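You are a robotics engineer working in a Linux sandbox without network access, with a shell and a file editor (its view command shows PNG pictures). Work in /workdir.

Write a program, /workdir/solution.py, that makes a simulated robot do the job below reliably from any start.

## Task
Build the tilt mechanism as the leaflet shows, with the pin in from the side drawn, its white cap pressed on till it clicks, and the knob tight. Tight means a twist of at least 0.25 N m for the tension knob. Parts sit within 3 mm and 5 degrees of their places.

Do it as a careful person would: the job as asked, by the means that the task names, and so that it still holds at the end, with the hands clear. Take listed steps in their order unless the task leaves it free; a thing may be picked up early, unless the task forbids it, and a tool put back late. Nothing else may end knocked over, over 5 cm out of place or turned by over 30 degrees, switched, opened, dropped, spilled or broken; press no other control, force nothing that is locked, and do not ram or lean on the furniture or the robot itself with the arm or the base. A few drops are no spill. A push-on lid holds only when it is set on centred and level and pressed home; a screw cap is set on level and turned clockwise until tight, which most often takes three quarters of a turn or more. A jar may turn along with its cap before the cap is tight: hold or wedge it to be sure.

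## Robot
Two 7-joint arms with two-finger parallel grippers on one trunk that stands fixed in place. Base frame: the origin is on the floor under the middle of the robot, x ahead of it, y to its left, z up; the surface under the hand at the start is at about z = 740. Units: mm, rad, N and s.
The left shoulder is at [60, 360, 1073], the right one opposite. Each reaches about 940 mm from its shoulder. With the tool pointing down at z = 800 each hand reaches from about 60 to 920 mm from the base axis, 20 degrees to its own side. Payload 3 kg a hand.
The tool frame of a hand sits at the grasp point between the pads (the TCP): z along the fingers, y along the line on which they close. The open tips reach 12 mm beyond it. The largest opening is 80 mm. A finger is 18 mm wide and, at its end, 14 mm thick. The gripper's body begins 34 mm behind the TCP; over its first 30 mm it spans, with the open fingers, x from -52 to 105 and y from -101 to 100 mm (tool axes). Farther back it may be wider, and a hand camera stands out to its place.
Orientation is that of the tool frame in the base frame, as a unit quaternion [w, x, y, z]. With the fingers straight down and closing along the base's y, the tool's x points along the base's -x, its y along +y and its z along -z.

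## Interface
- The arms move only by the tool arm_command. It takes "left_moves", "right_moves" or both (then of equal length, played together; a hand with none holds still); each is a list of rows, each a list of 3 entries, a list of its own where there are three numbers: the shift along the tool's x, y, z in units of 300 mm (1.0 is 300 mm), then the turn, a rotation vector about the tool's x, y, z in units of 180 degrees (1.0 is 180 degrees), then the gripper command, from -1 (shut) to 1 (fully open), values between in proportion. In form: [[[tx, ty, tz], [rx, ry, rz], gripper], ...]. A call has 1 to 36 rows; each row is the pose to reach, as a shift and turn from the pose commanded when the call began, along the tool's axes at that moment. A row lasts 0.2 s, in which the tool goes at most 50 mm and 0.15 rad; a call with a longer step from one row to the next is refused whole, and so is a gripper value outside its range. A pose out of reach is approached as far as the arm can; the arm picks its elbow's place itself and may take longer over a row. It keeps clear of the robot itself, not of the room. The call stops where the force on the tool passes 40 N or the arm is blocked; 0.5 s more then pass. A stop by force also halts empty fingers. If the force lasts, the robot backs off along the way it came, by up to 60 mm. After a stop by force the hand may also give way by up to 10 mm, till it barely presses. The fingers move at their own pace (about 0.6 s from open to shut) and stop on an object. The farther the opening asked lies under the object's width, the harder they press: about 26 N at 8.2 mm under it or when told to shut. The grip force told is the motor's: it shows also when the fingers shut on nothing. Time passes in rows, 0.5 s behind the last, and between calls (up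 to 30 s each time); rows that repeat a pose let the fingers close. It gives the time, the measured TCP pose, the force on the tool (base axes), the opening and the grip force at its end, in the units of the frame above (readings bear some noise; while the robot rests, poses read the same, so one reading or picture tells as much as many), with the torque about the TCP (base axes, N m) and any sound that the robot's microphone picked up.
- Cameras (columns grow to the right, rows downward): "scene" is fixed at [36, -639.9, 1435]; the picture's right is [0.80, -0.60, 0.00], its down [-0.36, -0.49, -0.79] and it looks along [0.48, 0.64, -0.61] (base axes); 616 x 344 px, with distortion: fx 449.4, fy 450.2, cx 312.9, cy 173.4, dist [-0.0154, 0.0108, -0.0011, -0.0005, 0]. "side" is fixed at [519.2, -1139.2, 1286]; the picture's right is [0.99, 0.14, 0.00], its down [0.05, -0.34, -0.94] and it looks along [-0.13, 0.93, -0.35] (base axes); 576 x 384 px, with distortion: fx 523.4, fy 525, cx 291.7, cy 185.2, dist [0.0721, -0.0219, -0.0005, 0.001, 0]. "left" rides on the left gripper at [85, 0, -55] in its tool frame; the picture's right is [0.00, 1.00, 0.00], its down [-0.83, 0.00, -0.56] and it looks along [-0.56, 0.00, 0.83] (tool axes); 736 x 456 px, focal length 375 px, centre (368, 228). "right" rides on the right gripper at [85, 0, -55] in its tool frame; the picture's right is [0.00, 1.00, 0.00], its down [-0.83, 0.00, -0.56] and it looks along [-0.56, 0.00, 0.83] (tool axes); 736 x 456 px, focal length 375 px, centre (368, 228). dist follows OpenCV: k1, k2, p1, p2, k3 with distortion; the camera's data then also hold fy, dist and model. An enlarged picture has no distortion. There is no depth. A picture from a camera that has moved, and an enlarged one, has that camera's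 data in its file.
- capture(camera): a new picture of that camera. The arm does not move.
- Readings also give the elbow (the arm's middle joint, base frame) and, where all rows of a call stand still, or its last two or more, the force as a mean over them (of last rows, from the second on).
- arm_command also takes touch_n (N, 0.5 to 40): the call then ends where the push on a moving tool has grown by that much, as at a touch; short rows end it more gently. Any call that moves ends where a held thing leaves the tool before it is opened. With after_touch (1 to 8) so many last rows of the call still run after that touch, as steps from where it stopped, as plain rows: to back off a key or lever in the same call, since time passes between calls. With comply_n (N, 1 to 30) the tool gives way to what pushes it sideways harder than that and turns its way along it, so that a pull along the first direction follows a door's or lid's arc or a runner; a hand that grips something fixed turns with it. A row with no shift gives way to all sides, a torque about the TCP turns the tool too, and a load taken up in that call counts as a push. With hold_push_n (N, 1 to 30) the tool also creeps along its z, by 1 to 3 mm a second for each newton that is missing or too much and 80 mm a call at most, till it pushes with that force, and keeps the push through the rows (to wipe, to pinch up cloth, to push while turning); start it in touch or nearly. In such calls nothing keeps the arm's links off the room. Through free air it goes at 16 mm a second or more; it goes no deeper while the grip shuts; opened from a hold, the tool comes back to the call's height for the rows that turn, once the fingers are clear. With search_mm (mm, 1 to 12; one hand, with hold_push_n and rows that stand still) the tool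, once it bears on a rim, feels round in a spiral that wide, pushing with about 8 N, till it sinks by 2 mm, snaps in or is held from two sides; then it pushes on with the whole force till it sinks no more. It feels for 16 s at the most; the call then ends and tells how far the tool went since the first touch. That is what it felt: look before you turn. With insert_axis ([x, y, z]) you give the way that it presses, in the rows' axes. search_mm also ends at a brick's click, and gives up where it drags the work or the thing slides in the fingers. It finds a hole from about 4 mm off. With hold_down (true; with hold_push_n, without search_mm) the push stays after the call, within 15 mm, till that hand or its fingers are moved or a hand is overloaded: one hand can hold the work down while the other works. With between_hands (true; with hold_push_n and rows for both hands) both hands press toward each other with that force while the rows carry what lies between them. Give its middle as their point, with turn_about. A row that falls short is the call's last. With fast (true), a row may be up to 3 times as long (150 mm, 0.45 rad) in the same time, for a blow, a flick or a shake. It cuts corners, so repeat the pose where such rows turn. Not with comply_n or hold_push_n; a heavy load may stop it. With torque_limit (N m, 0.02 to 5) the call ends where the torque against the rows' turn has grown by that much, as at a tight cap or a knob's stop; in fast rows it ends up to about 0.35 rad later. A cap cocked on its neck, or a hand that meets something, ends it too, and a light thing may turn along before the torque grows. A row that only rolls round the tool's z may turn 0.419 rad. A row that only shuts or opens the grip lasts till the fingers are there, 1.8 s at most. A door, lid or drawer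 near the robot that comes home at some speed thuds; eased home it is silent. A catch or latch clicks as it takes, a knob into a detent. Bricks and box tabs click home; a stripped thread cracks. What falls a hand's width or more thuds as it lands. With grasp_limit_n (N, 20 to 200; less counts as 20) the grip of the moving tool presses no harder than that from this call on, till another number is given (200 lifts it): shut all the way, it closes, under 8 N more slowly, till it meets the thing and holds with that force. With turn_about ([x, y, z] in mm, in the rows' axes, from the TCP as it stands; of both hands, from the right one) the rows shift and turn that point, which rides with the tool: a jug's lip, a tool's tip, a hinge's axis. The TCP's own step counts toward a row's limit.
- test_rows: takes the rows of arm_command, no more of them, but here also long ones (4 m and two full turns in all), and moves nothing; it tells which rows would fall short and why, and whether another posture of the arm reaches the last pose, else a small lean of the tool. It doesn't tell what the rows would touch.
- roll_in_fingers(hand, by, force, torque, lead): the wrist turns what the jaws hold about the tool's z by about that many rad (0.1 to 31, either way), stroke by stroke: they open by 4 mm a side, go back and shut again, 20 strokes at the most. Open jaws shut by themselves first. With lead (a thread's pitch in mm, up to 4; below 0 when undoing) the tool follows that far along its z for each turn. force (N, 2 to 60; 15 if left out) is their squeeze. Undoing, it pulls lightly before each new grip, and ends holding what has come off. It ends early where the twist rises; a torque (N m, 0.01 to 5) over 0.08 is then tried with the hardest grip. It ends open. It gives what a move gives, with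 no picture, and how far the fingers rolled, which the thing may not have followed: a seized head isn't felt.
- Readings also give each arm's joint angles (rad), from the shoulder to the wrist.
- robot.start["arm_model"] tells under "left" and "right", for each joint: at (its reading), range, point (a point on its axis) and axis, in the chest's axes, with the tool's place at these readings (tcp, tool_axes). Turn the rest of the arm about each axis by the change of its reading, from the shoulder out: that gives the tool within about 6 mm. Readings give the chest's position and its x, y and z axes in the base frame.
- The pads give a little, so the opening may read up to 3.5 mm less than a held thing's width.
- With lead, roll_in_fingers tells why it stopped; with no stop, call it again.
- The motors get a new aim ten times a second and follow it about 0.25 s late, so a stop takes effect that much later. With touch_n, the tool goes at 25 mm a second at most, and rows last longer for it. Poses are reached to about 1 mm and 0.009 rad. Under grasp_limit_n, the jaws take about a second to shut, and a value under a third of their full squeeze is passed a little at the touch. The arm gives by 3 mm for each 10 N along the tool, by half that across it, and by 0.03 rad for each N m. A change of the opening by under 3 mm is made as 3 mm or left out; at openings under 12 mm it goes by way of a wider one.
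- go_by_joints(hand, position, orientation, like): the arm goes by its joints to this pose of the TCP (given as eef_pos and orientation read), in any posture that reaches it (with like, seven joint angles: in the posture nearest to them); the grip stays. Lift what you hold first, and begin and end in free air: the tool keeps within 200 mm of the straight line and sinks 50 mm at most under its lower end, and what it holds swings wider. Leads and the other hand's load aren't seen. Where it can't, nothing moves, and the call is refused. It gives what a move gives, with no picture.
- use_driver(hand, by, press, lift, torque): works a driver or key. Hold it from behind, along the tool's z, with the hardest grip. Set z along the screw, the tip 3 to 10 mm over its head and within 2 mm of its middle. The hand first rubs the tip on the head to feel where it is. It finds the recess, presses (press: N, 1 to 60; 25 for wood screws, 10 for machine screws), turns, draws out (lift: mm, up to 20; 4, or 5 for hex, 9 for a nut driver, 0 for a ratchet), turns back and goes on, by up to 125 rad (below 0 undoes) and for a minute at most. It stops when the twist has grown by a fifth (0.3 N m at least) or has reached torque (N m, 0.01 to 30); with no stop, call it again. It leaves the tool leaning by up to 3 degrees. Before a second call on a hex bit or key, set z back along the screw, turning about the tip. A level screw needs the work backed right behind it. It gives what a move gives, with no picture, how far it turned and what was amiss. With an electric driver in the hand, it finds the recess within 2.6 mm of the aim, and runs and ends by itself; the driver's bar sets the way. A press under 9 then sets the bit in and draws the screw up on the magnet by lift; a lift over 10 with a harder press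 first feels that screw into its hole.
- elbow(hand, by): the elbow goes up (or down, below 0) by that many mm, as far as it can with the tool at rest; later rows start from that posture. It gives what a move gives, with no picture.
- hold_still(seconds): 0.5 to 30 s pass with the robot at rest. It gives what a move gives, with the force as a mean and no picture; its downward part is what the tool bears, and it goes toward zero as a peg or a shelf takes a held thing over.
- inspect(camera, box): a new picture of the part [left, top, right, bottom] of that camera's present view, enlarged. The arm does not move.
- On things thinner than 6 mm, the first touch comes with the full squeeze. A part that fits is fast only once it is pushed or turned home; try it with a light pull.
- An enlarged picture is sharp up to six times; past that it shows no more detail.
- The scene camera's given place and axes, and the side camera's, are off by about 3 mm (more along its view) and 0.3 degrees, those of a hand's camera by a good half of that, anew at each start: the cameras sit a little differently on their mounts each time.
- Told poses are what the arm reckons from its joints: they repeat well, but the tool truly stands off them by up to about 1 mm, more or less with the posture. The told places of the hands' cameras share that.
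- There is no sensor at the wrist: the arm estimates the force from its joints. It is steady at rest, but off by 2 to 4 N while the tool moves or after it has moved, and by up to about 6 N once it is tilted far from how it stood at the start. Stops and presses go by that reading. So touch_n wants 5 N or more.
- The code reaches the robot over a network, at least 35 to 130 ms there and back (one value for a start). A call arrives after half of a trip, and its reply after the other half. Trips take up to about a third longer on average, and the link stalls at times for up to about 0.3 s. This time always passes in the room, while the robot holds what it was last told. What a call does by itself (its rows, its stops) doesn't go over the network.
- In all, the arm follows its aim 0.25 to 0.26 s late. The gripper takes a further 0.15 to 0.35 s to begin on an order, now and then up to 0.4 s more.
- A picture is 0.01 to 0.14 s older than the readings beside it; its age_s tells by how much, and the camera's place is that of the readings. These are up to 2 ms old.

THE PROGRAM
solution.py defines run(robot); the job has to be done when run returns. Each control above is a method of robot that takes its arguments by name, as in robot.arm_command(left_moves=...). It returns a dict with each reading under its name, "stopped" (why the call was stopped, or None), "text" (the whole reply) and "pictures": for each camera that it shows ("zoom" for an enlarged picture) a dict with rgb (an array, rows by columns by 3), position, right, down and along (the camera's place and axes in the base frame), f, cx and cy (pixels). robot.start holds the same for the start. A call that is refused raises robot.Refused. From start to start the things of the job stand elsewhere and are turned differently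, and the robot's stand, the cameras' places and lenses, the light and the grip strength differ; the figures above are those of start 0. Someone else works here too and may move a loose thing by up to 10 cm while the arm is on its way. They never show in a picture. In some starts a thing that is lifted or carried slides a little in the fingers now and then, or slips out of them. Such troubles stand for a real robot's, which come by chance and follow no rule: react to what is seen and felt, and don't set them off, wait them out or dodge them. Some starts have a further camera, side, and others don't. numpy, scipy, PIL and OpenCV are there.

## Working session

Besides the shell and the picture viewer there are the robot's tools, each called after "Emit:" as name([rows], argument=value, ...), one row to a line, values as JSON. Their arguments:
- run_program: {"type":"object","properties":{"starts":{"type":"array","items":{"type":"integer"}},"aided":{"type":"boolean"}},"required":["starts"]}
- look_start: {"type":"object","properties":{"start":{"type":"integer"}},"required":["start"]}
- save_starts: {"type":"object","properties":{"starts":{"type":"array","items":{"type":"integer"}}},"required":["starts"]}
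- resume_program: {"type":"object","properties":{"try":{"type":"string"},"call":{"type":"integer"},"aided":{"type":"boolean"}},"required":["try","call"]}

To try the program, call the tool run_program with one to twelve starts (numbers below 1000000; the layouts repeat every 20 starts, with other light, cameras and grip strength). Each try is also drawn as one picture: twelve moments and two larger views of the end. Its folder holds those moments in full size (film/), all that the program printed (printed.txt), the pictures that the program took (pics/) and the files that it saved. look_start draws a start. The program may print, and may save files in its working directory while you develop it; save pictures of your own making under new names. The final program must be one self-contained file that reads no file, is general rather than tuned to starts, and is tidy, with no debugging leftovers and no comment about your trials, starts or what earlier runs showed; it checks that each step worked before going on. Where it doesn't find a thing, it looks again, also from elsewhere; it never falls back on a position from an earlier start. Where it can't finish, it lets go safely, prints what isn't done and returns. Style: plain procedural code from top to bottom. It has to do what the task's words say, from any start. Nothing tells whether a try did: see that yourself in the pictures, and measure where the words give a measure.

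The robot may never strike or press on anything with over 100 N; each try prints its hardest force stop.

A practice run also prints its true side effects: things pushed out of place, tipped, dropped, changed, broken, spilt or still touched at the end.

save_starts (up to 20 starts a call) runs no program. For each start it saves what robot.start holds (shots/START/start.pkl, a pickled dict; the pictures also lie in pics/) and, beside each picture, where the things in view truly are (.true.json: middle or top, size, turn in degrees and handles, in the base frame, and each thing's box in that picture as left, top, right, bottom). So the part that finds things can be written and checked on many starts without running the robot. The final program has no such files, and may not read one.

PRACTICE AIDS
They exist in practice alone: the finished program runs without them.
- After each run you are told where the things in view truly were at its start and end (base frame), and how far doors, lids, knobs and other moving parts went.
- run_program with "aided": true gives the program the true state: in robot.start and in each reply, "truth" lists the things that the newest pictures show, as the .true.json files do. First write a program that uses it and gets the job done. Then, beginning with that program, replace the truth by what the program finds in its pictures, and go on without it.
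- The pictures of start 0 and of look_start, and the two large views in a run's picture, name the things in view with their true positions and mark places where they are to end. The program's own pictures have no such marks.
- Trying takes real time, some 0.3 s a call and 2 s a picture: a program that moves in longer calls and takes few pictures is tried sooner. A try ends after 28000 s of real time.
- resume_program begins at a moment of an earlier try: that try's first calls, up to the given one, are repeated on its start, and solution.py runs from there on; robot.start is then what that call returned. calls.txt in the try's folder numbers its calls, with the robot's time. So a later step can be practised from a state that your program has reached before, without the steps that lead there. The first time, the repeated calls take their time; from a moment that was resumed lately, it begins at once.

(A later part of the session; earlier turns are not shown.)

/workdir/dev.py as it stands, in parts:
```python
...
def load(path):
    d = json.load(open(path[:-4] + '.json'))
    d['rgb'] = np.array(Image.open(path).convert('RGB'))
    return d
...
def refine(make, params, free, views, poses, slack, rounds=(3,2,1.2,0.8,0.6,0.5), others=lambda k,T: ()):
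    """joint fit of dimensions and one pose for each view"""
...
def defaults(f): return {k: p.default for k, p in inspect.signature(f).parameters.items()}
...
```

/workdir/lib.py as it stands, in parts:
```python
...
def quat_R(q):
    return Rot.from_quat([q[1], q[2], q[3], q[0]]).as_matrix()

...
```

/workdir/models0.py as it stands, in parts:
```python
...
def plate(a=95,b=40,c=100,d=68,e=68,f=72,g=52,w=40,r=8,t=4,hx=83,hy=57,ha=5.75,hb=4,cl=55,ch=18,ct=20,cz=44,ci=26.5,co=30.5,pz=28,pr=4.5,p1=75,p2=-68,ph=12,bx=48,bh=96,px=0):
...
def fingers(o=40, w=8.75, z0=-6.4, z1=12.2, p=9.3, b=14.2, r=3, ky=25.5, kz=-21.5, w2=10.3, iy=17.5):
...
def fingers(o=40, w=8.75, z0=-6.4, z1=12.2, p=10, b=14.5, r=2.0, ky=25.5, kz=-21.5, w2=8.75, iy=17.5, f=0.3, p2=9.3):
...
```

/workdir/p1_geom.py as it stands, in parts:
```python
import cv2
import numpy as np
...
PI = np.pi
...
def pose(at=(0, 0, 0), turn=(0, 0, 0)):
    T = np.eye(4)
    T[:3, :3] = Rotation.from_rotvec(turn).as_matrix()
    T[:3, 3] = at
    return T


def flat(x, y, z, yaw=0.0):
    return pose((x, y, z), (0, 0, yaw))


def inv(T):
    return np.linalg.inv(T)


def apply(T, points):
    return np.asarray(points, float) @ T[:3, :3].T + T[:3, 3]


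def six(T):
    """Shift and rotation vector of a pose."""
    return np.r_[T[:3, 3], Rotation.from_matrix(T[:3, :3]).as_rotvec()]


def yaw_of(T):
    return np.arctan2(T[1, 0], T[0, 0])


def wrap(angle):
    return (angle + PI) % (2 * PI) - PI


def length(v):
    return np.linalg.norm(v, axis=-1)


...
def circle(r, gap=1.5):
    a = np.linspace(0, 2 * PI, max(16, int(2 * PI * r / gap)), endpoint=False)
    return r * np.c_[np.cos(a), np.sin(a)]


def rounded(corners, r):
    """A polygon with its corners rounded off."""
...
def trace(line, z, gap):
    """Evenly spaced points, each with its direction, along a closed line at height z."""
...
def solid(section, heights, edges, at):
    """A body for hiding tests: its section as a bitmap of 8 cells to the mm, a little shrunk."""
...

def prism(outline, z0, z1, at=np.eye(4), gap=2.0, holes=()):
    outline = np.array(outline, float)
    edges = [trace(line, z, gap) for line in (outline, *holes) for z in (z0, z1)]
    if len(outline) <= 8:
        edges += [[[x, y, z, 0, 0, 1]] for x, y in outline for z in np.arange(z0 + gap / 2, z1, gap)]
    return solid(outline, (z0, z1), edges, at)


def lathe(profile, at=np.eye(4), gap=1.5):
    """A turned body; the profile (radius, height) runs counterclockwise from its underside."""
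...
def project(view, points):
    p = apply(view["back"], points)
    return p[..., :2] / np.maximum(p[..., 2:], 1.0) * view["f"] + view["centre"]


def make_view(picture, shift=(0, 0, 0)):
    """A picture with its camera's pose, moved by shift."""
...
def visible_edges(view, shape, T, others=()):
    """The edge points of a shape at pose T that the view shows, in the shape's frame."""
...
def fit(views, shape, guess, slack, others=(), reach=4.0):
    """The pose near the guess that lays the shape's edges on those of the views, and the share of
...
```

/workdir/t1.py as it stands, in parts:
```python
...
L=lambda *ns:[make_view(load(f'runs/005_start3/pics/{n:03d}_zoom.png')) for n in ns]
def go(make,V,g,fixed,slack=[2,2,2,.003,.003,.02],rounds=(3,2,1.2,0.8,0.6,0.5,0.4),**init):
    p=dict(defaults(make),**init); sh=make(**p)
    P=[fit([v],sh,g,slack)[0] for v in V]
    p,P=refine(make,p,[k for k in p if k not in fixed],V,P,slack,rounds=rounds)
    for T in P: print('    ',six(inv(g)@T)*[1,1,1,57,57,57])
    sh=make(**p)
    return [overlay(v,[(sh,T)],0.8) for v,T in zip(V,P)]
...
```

View /tmp/m2.png

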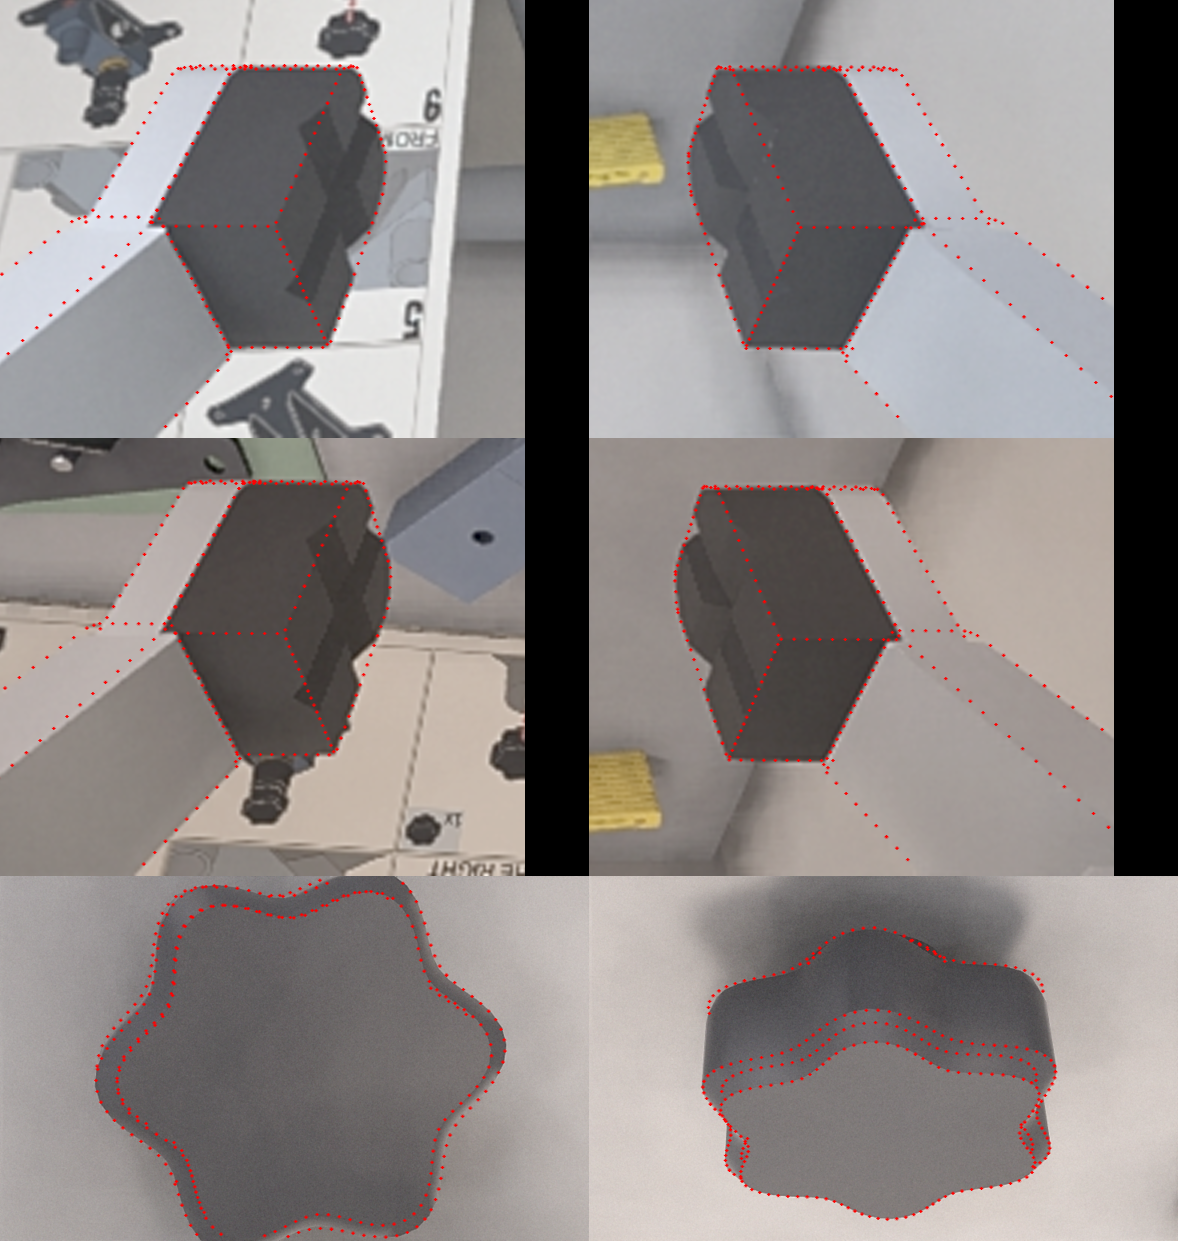

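```bash
cd /workdir; python3 - <<'E'
s=open('p1_geom.py').read()
s=s.replace('''def prism(outline, z0, z1, at=np.eye(4), gap=2.0, holes=()):
    outline = np.array(outline, float)
    edges = [trace(line, z, gap) for line in (outline, *holes) for z in (z0, z1)]
''','''def prism(outline, z0, z1, at=np.eye(4), gap=2.0, holes=(), scales=(1, 1)):
    outline = np.array(outline, float)
    edges = [trace(line * scale, z, gap) for line in (outline, *holes) for z, scale in zip((z0, z1), scales)]
''').replace("return solid(outline, (z0, z1), edges, at)","return solid(outline * min(scales), (z0, z1), edges, at)")
open('p1_geom.py','w').write(s)
E
cat >> models0.py <<'E'
def knob(r=23.9,a=2.6,h0=11,h1=25.5,h=28,c0=0.4,c=2.5,n0=12,n1=13):
    t=np.linspace(0,2*PI,120,endpoint=False); u=np.array([np.cos(t),np.sin(t)]).T
    R=(r+a*np.cos(6*t))[:,None]
    return [prism(R*u,h0,h1,gap=1.5,scales=(1-c0/24,1)),prism(R*u,h1,h,gap=1.5,scales=(1,1-c/24)),lathe([(0,0),(n0,0),(n1,h0),(0,h0)])]
E
cat > t3.py <<'E'
from t1 import *
import pickle, lib
V=[];P=[];G0=[]
p=dict(defaults(fingers),w=8.6,z0=-5.4,z1=11.8,p=9.5,b=14.4,r=2.3,ky=25.4,kz=-21.9,w2=9.75,iy=17,f=0.0,p2=8.4)
for s in range(20):
  for h in ('left','right'):
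    d=pickle.load(open(f'shots/{s}/start.pkl','rb'))
    T=pose(d[h+'_eef_pos']); T[:3,:3]=lib.quat_R(d[h+'_orientation']); v=make_view(d['pictures'][h])
    T2,sh=fit([v],fingers(**p),T,[2,2,2,.002,.002,.002],reach=6); V.append(v);P.append(T2);G0.append(T)
for it in range(1):
    p,P=refine(fingers,p,[k for k in p if k not in ('o','f','z0')],V,P,[1,1,1,.003,.003,.003],rounds=(1,.6,.5))
    R=[fit([v],fingers(**p),T,[2.5,1.5,2.5,.002,.001,.002],reach=6) for v,T in zip(V,G0)]
    P=[r[0] for r in R]
    D=np.array([six(inv(a)@b) for a,b in zip(G0,P)])*[1,1,1,57,57,57]
print(D[0::2].mean(0),D[1::2].mean(0),D.std(0), min(r[1] for r in R)); print(D[6],D[7])
# multi-view: solve camera shift (tool axes) + camera turn + plate pose
sh=plate(g=50,r=9.8,cl=56,ch=17.8,ct=20.1,cz=43.8,ci=26.5,co=30,pz=28,pr=4.75,p1=79,p2=-66,bx=50,ph=12.9,bh=95.8,ha=5.5,t=3.9)
g=flat(585,72,743,np.radians(89))
CAM=pose((85,0,-55)); CAM[:3,:3]=np.array([[0,1,0],[-0.8270,0,-0.5622],[-0.5622,0,0.8270]]).T
for make,g,ns in ((sh,g,(8,13,17,20,26,29)),):
    A=[];b=[]
    for v in L(*ns):
        T,s=fit([v],make,g,[2,2,2,.005,.005,.02]); Rt=(v['T']@inv(CAM))[:3,:3]; d=T[:3,3]-v['T'][:3,3]
        K=np.array([[0,-d[2],d[1]],[d[2],0,-d[0]],[-d[1],d[0],0]])
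        A.append(np.c_[np.eye(3),Rt,-K@Rt/1000]); b.append(T[:3,3]); print(six(inv(g)@T)*[1,1,1,57,57,57],s, T[:3,3]-Rt@D[6,:3])
    A=np.concatenate(A);b=np.concatenate(b)
    A=np.r_[A,np.c_[np.zeros((3,6)),np.eye(3)*0.1]];b=np.r_[b,0,0,0]
    x=np.linalg.lstsq(A,b,rcond=None)[0]; print(x, (A@x-b))
go(knob,L(106,109,112,117),flat(585,-239,740,np.radians(101)),['h'],slack=[2,2,2,.003,.003,.05],rounds=(1,.6,.5,.4))
E
python3 t3.py
```

```text
w=8.61(0.01), z1=11.81(0.02), p=9.49(0.02), b=14.39(0.02), r=2.28(0.03), ky=25.41(0.08), kz=-21.90(0.11), w2=9.76(0.02), iy=16.91(0.06), p2=8.38(0.01)
[-0.28 -0.23 -0.45 -0.02 -0.02  0.01] [-0.11  0.06  0.2   0.03 -0.01 -0.01] [1.48 0.85 2.07 0.1  0.01 0.07] 0.5897959183673469
[-0.8  -0.71 -0.63 -0.03 -0.02  0.06] [ 0.95 -1.53  0.08  0.03 -0.02 -0.  ]
[-0.96 -0.72  0.94  0.   -0.03  0.26] 0.6838074398249453 [584.69  71.74 743.81]
[-1.31 -0.8   0.59 -0.01 -0.07  0.3 ] 0.5733041575492341 [586.49  71.69 743.55]
[-0.98 -1.04  0.94  0.03  0.02  0.26] 0.7133138969873664 [585.33  71.7  743.19]
[-0.8  -1.24  1.45  0.04 -0.01  0.3 ] 0.8025157232704403 [586.08  71.88 743.44]
[-0.9  -1.27  0.55  0.01 -0.04  0.32] 0.6485714285714286 [586.34  72.03 742.77]
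[-2.02 -0.4   1.23 -0.08 -0.02  0.22] 0.7015228426395939 [586.11  70.54 743.42]
[585.43  70.87 744.4   -0.83   0.18   0.35  -0.45   1.18   0.23] [-0.09  0.09 -0.29 -0.06  0.05  0.04  0.03  0.13  0.02 -0.03 -0.06 -0.02 -0.18 -0.45  0.43  0.34  0.23 -0.18 -0.04  0.12  0.02]
r=24.31(0.04), a=2.67(0.03), h0=10.97(0.03), h1=25.00(0.03), c0=0.76(0.06), c=2.68(0.04), n0=12.05(0.07), n1=13.08(0.11)
     [-1.14  1.04 -0.06  0.11  0.11  0.13]
     [-0.93 -0.04 -0.19 -0.08  0.01 -0.07]
     [-0.82 -0.67 -0.27 -0.08  0.05 -0.  ]
     [-1.19 -0.28 -0.35  0.25  0.32 -0.4 ]
```

```bash
cd /workdir
cat > p2_parts.py <<'E'


# ---------------------------------------------------------------- the parts and the hand

ACROSS = pose(turn=(PI / 2, 0, 0))      # a section drawn in x and z, extruded toward -y
ALONG = pose(turn=(0, PI / 2, 0))       # a turned body whose axis is x
TABLE, MAT = 740.0, 3.0
BOLT_X, BOLT_TOP, PEGS_X, PIVOT_Z, CHEEK_Y = 50.0, 96.0, (79.0, -66.0), 28.0, 30.0


def rectangle(x0, x1, y0, y1):
    return [(x0, y0), (x1, y0), (x1, y1), (x0, y1)]


def plate_shape():
    ear = np.array([(95, 40), (100, 68), (68, 72), (50, 40)], float)
    outline = rounded(np.r_[ear, ear[::-1] * (-1, 1), -ear, ear[::-1] * (1, -1)], 9.8)
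    slots = [circle(4, 0.5) * (1.38, 1) + (x, y) for x in (-83, 83) for y in (-57, 57)]
    cheek = [(-56, 3.9), (56, 3.9), (56, 17.8), (20.1, 43.8), (-20.1, 43.8), (-56, 17.8)]
    bore = [circle(4.75, 0.3) + (0, PIVOT_Z)]
    posts = [lathe([(0, 3.9), (4, 3.9), (4, top - 1), (3, top), (0, top)], flat(x, 0, 0))
             for x, top in ((PEGS_X[0], 12.9), (PEGS_X[1], 12.9), (BOLT_X, BOLT_TOP))]
    return [prism(outline, 0, 3.9, gap=3, holes=slots), prism(cheek, 26.5, CHEEK_Y, ACROSS, holes=bore),
            prism(cheek, -CHEEK_Y, -26.5, ACROSS, holes=bore), *posts]


def knob_shape():
    a = np.linspace(0, 2 * PI, 120, endpoint=False)
    star = (24.3 + 2.67 * np.cos(6 * a))[:, None] * np.c_[np.cos(a), np.sin(a)]
    return [prism(star, 11, 25, gap=1.5, scales=(0.968, 1)), prism(star, 25, 28, gap=1.5, scales=(1, 0.888)),
            lathe([(0, 0), (12.05, 0), (13.08, 11), (0, 11)])]


def finger_shape():
    """The finger on the tool's +y side, with its pad's face in y = 0."""
    face = [(-8.6, -5.4), (8.6, -5.4), (8.6, 9.5), (6.3, 11.8), (-6.3, 11.8), (-8.6, 9.5)]
    shank = [(8.4, -5.4), (14.4, -5.4), (25.4, -21.9), (25.4, -34), (16.9, -34), (16.9, -21.9)]
    return [prism(face, -9.5, 0, ACROSS, gap=1), prism(face, -14.4, -9.5, ACROSS, gap=1),
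            prism(shank, -9.75, 9.75, flat(0, 0, 0, PI / 2) @ ACROSS, gap=1)]


FINGER = finger_shape()
SHAPES = {
    "plate": plate_shape(),
    "stop": [lathe([(4.6, 0), (12, 0), (12, 10), (5.6, 10), (4.6, 8.95)], gap=1)],
    "housing": [prism(rectangle(-80, 92, -25.5, 25.5), 0, 27.5, holes=[circle(4.6, 0.3) + (BOLT_X, 0)]),
                prism(circle(4.8, 0.3) + (0, 14), -25.5, 25.5, ACROSS, gap=1.5),
                lathe([(13.8, 27.5), (19.85, 27.5), (18, 60), (13.8, 60)], flat(-45, 0, 0))],
    "pin": [lathe([(0, -14), (8, -14), (9, -13), (9, 0), (4, 0), (4, 70.8), (2.8, 72), (0, 72)], ALONG, gap=1)],
    "cap": [lathe([(0, -17), (7.8, -17), (9, -15.8), (9, 0), (5.75, 0), (4.3, -1.45), (4.3, -11), (0, -11)], ALONG,
                  gap=1)],
    "cup": [lathe([(4.5, 0), (20, 0), (20, 11), (17.95, 11), (16.75, 9.8), (16.75, 3), (4.5, 3)])],
    "spring": [lathe([(11, 1), (16, 1), (16, 37), (11, 37)])],
    "cover": [lathe([(20, 0), (24.4, 0), (21.9, 27), (4.45, 27), (4.45, 25), (18, 25)])],
    "knob": knob_shape(),
}
E
cat > p3_arm.py <<'E'


# ---------------------------------------------------------------- moving and looking

SHOULDER = {"left": np.array([60.0, 360, 1073]), "right": np.array([60.0, -360, 1073])}
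SIDE = {"left": 1, "right": -1}
DOWN = pose(turn=(0, PI, 0))
state = SimpleNamespace()


class NotDone(Exception):
    pass


def call(control, **arguments):
    state.reading = getattr(state.robot, control)(**arguments)
    return state.reading


def tool(hand):
    w, x, y, z = state.reading[hand + "_orientation"]
    return pose(state.reading[hand + "_eef_pos"], Rotation.from_quat([x, y, z, w]).as_rotvec())


def opening(hand):
    return state.reading[hand + "_opening"]


def down(at, yaw=0.0, tilt=0.0):
    """A tool pose with the fingers down and the camera looking toward yaw; tilt raises the camera."""
    return flat(*at, yaw) @ pose(turn=(0, tilt, 0)) @ DOWN


def shifted(T, by):
    return pose(by) @ T


def wrist_turn(hand, T):
    """The bearing of a tool pose from the shoulder, and its yaw from the middle of the wrist's range."""
    x, y, _ = T[:3, 3] - 207 * T[:3, 2] - SHOULDER[hand]
    middle = np.arctan2(y, x) - SIDE[hand] * PI / 4
    return middle, wrap(np.arctan2(-T[0, 1], T[1, 1]) - middle)


def stretch(hand, T):
    """The distance from shoulder to wrist at a tool pose."""
    x, y, z = apply(inv(T), SHOULDER[hand])
    return np.hypot(np.hypot(x, y) - 88, z + 207)


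def in_reach(hand, T):
    return 250 < stretch(hand, T) < 700 and abs(wrist_turn(hand, T)[1]) < 2.65


def way(hand, start, goal, step=40.0):
    """Poses from start to goal, on a straight line and round the way that the wrist can turn."""
    a, b = (sum(wrist_turn(hand, T)) for T in (start, goal))
    lean = flat(0, 0, 0, -a) @ start
    bend = six(inv(lean) @ flat(0, 0, 0, -b) @ goal)[3:]
    shift = goal[:3, 3] - start[:3, 3]
    count = int(max(length(shift) / step, np.hypot(b - a, length(bend)) / min(0.13, step / 150))) + 1
    poses = []
    for t in np.arange(1, count + 1) / count:
        T = flat(0, 0, 0, a + t * (b - a)) @ lean @ pose(turn=t * bend)
        T[:3, 3] = start[:3, 3] + t * shift
        poses.append(T)
    return poses


def rows_for(hand, start, poses):
    steps = [six(inv(start) @ T) for T in poses]
    return [[list(d[:3] / 300), list(d[3:] / PI), state.jaws[hand] / 40 - 1] for d in steps]


def move(goals, step=40.0, **options):
    """Move one hand or both to their goals. Tells why the move was cut short, or None."""
    while True:
        ways = {hand: way(hand, tool(hand), goal, step) for hand, goal in goals.items()}
        count = max(map(len, ways.values()))
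        rows = {hand + "_moves": rows_for(hand, tool(hand), (poses + poses[-1:] * count)[:min(count, 22)])
                for hand, poses in ways.items()}
        before = {hand: tool(hand) for hand in goals}
        stopped = call("arm_command", **rows, **options)["stopped"]
        if stopped or count <= 22:
            return stopped
        if all(length(six(inv(before[hand]) @ tool(hand)) * (1, 1, 1, 100, 100, 100)) < 3 for hand in goals):
            return "out of reach"


def go(hand, goal, within=1.5, step=40.0):
    """Move through free air, and correct until the tool is within so many mm of the goal."""
    for _ in range(4):
        stopped = move({hand: goal}, step)
        miss = length(six(inv(tool(hand)) @ goal) * (1, 1, 1, 80, 80, 80))
        if stopped:
            raise NotDone(f"the {hand} hand was stopped: {stopped}")
        if miss < within:
            return
    if miss > within + 3:
        raise NotDone(f"the {hand} hand falls {miss:.0f} mm short")


def set_jaws(hand, width, force=200):
    state.jaws[hand] = float(np.clip(width, 0, 80))
    call("arm_command", grasp_limit_n=force, **{hand + "_moves": rows_for(hand, np.eye(4), [np.eye(4)] * 2)})


def fingers(width):
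    """Both fingers, in the tool's frame."""
    return [dict(body, at=T @ body["at"], back=body["back"] @ inv(T))
            for T in (flat(0, width / 2, 0), flat(0, -width / 2, 0, PI)) for body in FINGER]


def calibrate(hand, picture):
    """Find where a hand's camera truly sits, from where it shows the hand's own fingers."""
    view = make_view(picture)
    T, share = fit([view], fingers(opening(hand)), tool(hand), [2.5, 1.5, 2.5, 0.002, 0.001, 0.002], reach=6)
    state.mount[hand] = inv(tool(hand)) @ view["T"]
    state.lens[hand] = dict(f=view["f"], centre=view["centre"], size=np.array(view["rgb"].shape[1::-1]))
    state.camera_shift[hand] = -six(inv(tool(hand)) @ T)[:3]
    return share > 0.5


def look(hand, points=None):
    """A view from a hand's camera: the whole of it, or enlarged to the part that shows the points."""
    lens = state.lens[hand]
    if points is None:
        picture = call("capture", camera=hand)["pictures"][hand]
    else:
        uv = np.clip(project(dict(lens, back=inv(tool(hand) @ state.mount[hand])), points), 0, lens["size"])
        size = lens["size"] * np.clip((np.ptp(uv, axis=0) / lens["size"]).max(), 1 / 6, 1)
        low = np.clip((uv.min(0) + uv.max(0) - size) / 2, 0, lens["size"] - size)
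        picture = call("inspect", camera=hand, box=[int(v) for v in np.r_[low, low + size]])["pictures"]["zoom"]
    view = make_view(picture, tool(hand)[:3, :3] @ state.camera_shift[hand])
    view["hand"] = [(fingers(opening(hand)), tool(hand))]
    return view
E
cat > debug.py <<'E'


# ================= development only
import os as _os
_fit, _call, _count = fit, call, [0, 0]
np.set_printoptions(precision=2, suppress=True, linewidth=200)


def fit(views, shape, guess, slack, others=(), reach=4.0):
    T, share = _fit(views, shape, guess, slack, others, reach)
    name = next((k for k, v in SHAPES.items() if v is shape), "other")
    if getattr(state, "quiet", False):
        return T, share
    _count[0] += 1
    print(f"   fit {_count[0]:03d} {name} share {share:.2f} at", T[:3, 3], "yaw %.1f" % np.degrees(yaw_of(T)),
          "moved", six(inv(guess) @ T) * (1, 1, 1, 57.3, 57.3, 57.3))
    for k, view in enumerate(views):
        im = (255 * (view["rgb"] / 255) ** 0.7).astype(np.uint8).copy()
        for u, v in project(view, apply(T, visible_edges(view, shape, T, others)[:, :3])):
            cv2.circle(im, (int(u * 8), int(v * 8)), 8, (255, 0, 255), -1, cv2.LINE_AA, 3)
        im = im[::-1, ::-1, ::-1].copy()
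        cv2.putText(im, f"{_count[0]:03d} {name} {share:.2f}", (5, 20), 0, 0.7, (0, 255, 255), 2)
        cv2.imwrite(f"fit_{_count[0]:03d}_{k}.jpg", im)
    return T, share


def call(control, **arguments):
    r = _call(control, **arguments)
    _count[1] += 1
    if control not in ("capture", "inspect"):
        extra = [l for l in r["text"].split("\n") if not l.startswith(("left_", "right_", "chest", "time_s", "left joints", "right joints", "truth"))]
        for h in [h for h in SIDE if h + "_moves" in arguments or arguments.get("hand") == h]:
            print(f"      [{_count[1]} t={r['time_s']:.1f}] {h[0]} n={len(arguments.get(h + '_moves', []))}", np.array(r[h + "_eef_pos"]), "F", np.array(r[h + "_force"]),
                  "M", np.array(r[h + "_torque"]), "o", r[h + "_opening"], "g", r[h + "_finger_force"],
                  {k: v for k, v in arguments.items() if not k.endswith("moves")} or "", " | ".join(extra)[:400])
    return r


def truth(*names):
    for t in call("capture", camera="side" if "side" in state.robot.start["pictures"] else "scene").get("truth", []):
        if not names or any(n in t["name"] for n in names):
            print("   TRUTH", t["name"], t["centre"], t["yaw"], t["tilt"], t["foot_top_z"], {k: v for k, v in t.items() if k not in ("name", "centre", "yaw", "tilt", "foot_top_z", "size", "box")} or "")
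E
sed -i 's/^import cv2$/from types import SimpleNamespace\n\nimport cv2/' p1_geom.py
cat > exp.py <<'E'


def cloud(name, T, margin=0.0):
    p = np.concatenate([apply(T @ b["at"], b["edges"][:, :3]) for b in SHAPES[name]])
    return np.concatenate([p[::5] + d for d in np.r_[np.eye(3), -np.eye(3)] * margin]) if margin else p

def begin(robot):
    state.robot, state.reading = robot, robot.start
    state.jaws = {h: opening(h) for h in SIDE}
    state.mount, state.lens, state.camera_shift = {}, {}, {}
    for h in SIDE:
        calibrate(h, robot.start["pictures"][h] if h in robot.start["pictures"] else call("capture", camera=h)["pictures"][h])

def true_pose(name, k=0):
    full = dict(plate="seat plate", stop="rubber stop", housing="rocker housing", pin="pivot pin", cap="pin cap", cup="spring cup", spring="tilt spring", cover="spring cover", knob="tension knob")[name]
    t = [t for t in call("capture", camera="side")["truth"] if t["name"] == full][k]
    x, y, z = t["centre"]; a = np.radians(t["yaw"] + 90)
    if name == "pin": return flat(x, y + 29, z, -PI / 2)
    if name == "cap": return flat(x, y + 8.5, z, PI / 2)
    return flat(x, y, t["foot_top_z"][0], a) @ flat(-6 * (name == "housing"), 0, 0)

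def slack_for(name, shift, tilt, spin):
    s = [shift, shift, shift, tilt, tilt, spin]
    if name in ("pin", "cap"): s[3:] = [0, tilt, spin]
    if name in ("stop", "cup", "spring", "cover"): s[5] = 0
    return s

placed = []
def see(hand, name, guess, slack, others=(), reach=4.0):
    return fit([look(hand, cloud(name, guess, reach + 2))], SHAPES[name], guess, slack, others, reach)[0]

def pick(hand, name, T, at, yaw, tilt, width, lift=130, force=200):
    grip = lambda T: down(apply(T, at), yaw(T), tilt)
    state.jaws[hand] = min(80, width + 20)
    here = tool(hand); here[2, 3] = max(here[2, 3], 920); go(hand, here)
    over = grip(T); over[2, 3] = 920; go(hand, over)
    go(hand, shifted(grip(T), (0, 0, 70)))
    T = see(hand, name, T, slack_for(name, 1.5, 0.005, 0.02))
    go(hand, shifted(grip(T), (0, 0, 15)), 0.5)
    move({hand: grip(T)}, 10, touch_n=10)
    set_jaws(hand, 0, force)
    H = inv(tool(hand)) @ T
    print("held", name, six(H))
    go(hand, shifted(tool(hand), (0, 0, lift)))
    return inhand(hand, name, H)

def inhand(hand, name, H):
    T = see(hand, name, tool(hand) @ H, slack_for(name, 1.5, 0.03, 0.02))
    H2 = inv(tool(hand)) @ T
    print("in hand", name, H2[:3, 3], "change", six(H2 @ inv(H)) * (1, 1, 1, 57, 57, 57))
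    return H2

def plate_look(hand, P, held=None):
    others = [(SHAPES[n], P @ S) for n, S in placed] + ([(SHAPES[held[0]], tool(hand) @ held[1])] if held else [])
    return see(hand, "plate", P, [1.5, 1.5, 1.5, 0.004, 0.004, 0.01], others)

def goal_for(hand, name, H, target, yaw):
    G = target @ inv(H)
    if name in ("stop", "cup", "spring", "cover", "knob"):
        G = target @ flat(0, 0, 0, yaw - np.arctan2(-G[0, 1], G[1, 1])) @ inv(H)
    return G

def put(hand, name, H, P, seat, entry, yaw, width, extra=1.5, hover=20, release=True):
    up = lambda z: P @ flat(0, 0, z - seat[2, 3]) @ seat
    G = goal_for(hand, name, H, up(entry + hover), yaw); G[2, 3] = max(G[2, 3], tool(hand)[2, 3]); go(hand, G)
    go(hand, goal_for(hand, name, H, up(entry + hover), yaw))
    P = plate_look(hand, P, (name, H)); H = inhand(hand, name, H)
    go(hand, goal_for(hand, name, H, up(entry + 3), yaw), 0.3)
    print(move({hand: goal_for(hand, name, H, up(seat[2, 3] - extra), yaw)}, 5, touch_n=8))
    print("part in plate", six(inv(P) @ tool(hand) @ H))
    if release:
        set_jaws(hand, width + 10)
        go(hand, shifted(tool(hand), (0, 0, 60 if name != "cup" else 70)))
        P = plate_look(hand, P)
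        T = see(hand, name, P @ seat, slack_for(name, 1.5, 0.02, 0.02), [(SHAPES["plate"], P)] + [(SHAPES[n], P @ S) for n, S in placed])
        print("seated", name, six(inv(P) @ T))
        placed.append((name, seat))
        here = tool(hand); here[2, 3] = 930; go(hand, here)
    return P

def park(hand):
    here = tool(hand); here[2, 3] = max(here[2, 3], 930); go(hand, here)
    go(hand, down((380, SIDE[hand] * 420, 1000)))
E
cat > body.py <<'E'

def run(robot):
    begin(robot)
    park("right"); go("left", down((450, 300, 1000)))
    P = true_pose("plate")
    H = pick("left", "plate", P, (-15, 0, 33), yaw_of, 0, 60, lift=20)
    P = flat(640, 50, 743, 0)
    go("left", shifted(P, (0, 0, 20)) @ inv(H))
    H = inhand("left", "plate", H)
    print(move({"left": shifted(P, (0, 0, -3)) @ inv(H)}, 5, touch_n=10))
    set_jaws("left", 80); go("left", shifted(tool("left"), (0, 0, 150))); P = plate_look("left", P)
    park("left")
    stops = [true_pose("stop", k) for k in (0, 1)]
    for T, x, tilt in zip(stops, PEGS_X, (0.18, 0)):
        T = flat(*T[:3, 3])
        H = pick("left", "stop", T, (2 if tilt else -3, 0, 15), lambda T: 0, tilt, 24)
        P = put("left", "stop", H, P, flat(x, 0, 4), 13, 0, 24)
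    park("left")
    H = pick("left", "housing", true_pose("housing"), (-45, 0, 54), lambda T: yaw_of(T) - PI / 2, 0, 38)
    P = put("left", "housing", H, P, flat(0, 0, 14), 96, 0, 38)
    park("left"); truth()
E
cat p1_geom.py p2_parts.py p3_arm.py exp.py body.py debug.py > solution.py; python3 -c "import solution"
```

```text
(no output)
```

Emit:
run_program(starts=[3], aided=true)

```text
start 3: the program crashed; ended at 5 s after 4 calls; force stops 0; side effects: none; picture: runs/006_start3/film.png
truly, at the start (base frame, mm): seat plate middle [585.0, 72.0, 791.0], turned -1.0 degrees; rubber stop middle [474.0, 87.0, 745.0], turned -68.0 degrees; rubber stop middle [499.0, 256.0, 745.0], turned 161.0 degrees; rocker housing middle [713.0, 360.0, 770.0], turned -150.0 degrees; pivot pin middle [594.0, 352.0, 770.0], turned 0.0 degrees; spring cup middle [594.0, -132.0, 745.0], turned -74.0 degrees; tilt spring middle [688.0, -101.0, 760.0], turned 147.0 degrees; spring cover middle [718.0, -166.0, 753.0], turned 88.0 degrees; pin cap middle [507.0, -140.0, 769.0], turned 180.0 degrees; tension knob middle [585.0, -239.0, 754.0], turned 11.0 degrees
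truly, at the end (base frame, mm): seat plate middle [585.0, 72.0, 791.0], turned -1.0 degrees; rubber stop middle [474.0, 87.0, 745.0], turned -68.0 degrees; rubber stop middle [499.0, 256.0, 745.0], turned 161.0 degrees; rocker housing middle [713.0, 360.0, 770.0], turned -150.0 degrees; pivot pin middle [594.0, 352.0, 770.0], turned 0.0 degrees; spring cup middle [594.0, -132.0, 745.0], turned -74.0 degrees; tilt spring middle [688.0, -101.0, 760.0], turned 147.0 degrees; spring cover middle [718.0, -166.0, 753.0], turned 88.0 degrees; pin cap middle [507.0, -140.0, 769.0], turned 180.0 degrees; tension knob middle [585.0, -239.0, 754.0], turned 11.0 degrees
   fit 001 other share 0.76 at [ 522.    355.6  1101.02] yaw -180.0 moved [-0.8  -0.71 -0.62 -0.03 -0.02  0.07]
   fit 002 other share 0.76 at [ 557.66 -189.93 1042.3 ] yaw -179.9 moved [ 0.95 -1.53  0.1   0.03 -0.02 -0.01]
      [1 t=1.0] r n=1 [ 558.5 -188.6 1042.4] F [0.3 0.3 0. ] M [0.03 0.02 0.02] o 80.0 g 0.0  
      [2 t=3.3] r n=8 [ 379.2 -419.8 1000.2] F [ 0.6  2.3 -0.6] M [-0.29 -0.03 -0.06] o 80.0 g 0.0  
      [3 t=4.7] l n=4 [ 449.7  300.2 1000.1] F [-1.4 -0.7 -0.2] M [ 0.09  0.09 -0.06] o 80.0 g 0.0  
Traceback (most recent call last):
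  File "solution.py", line 506, in run
    H = pick("left", "plate", P, (-15, 0, 33), yaw_of, 0, 60, lift=20)
  File "solution.py", line 452, in pick
    here = tool(hand); here[2, 3] = max(here[2, 3], 920); go(hand, here)
  File "solution.py", line 302, in tool
    w, x, y, z = state.reading[hand + "_orientation"]
                 ~~~~~~~~~~~~~^^^^^^^^^^^^^^^^^^^^^^^
KeyError: 'left_orientation'
```

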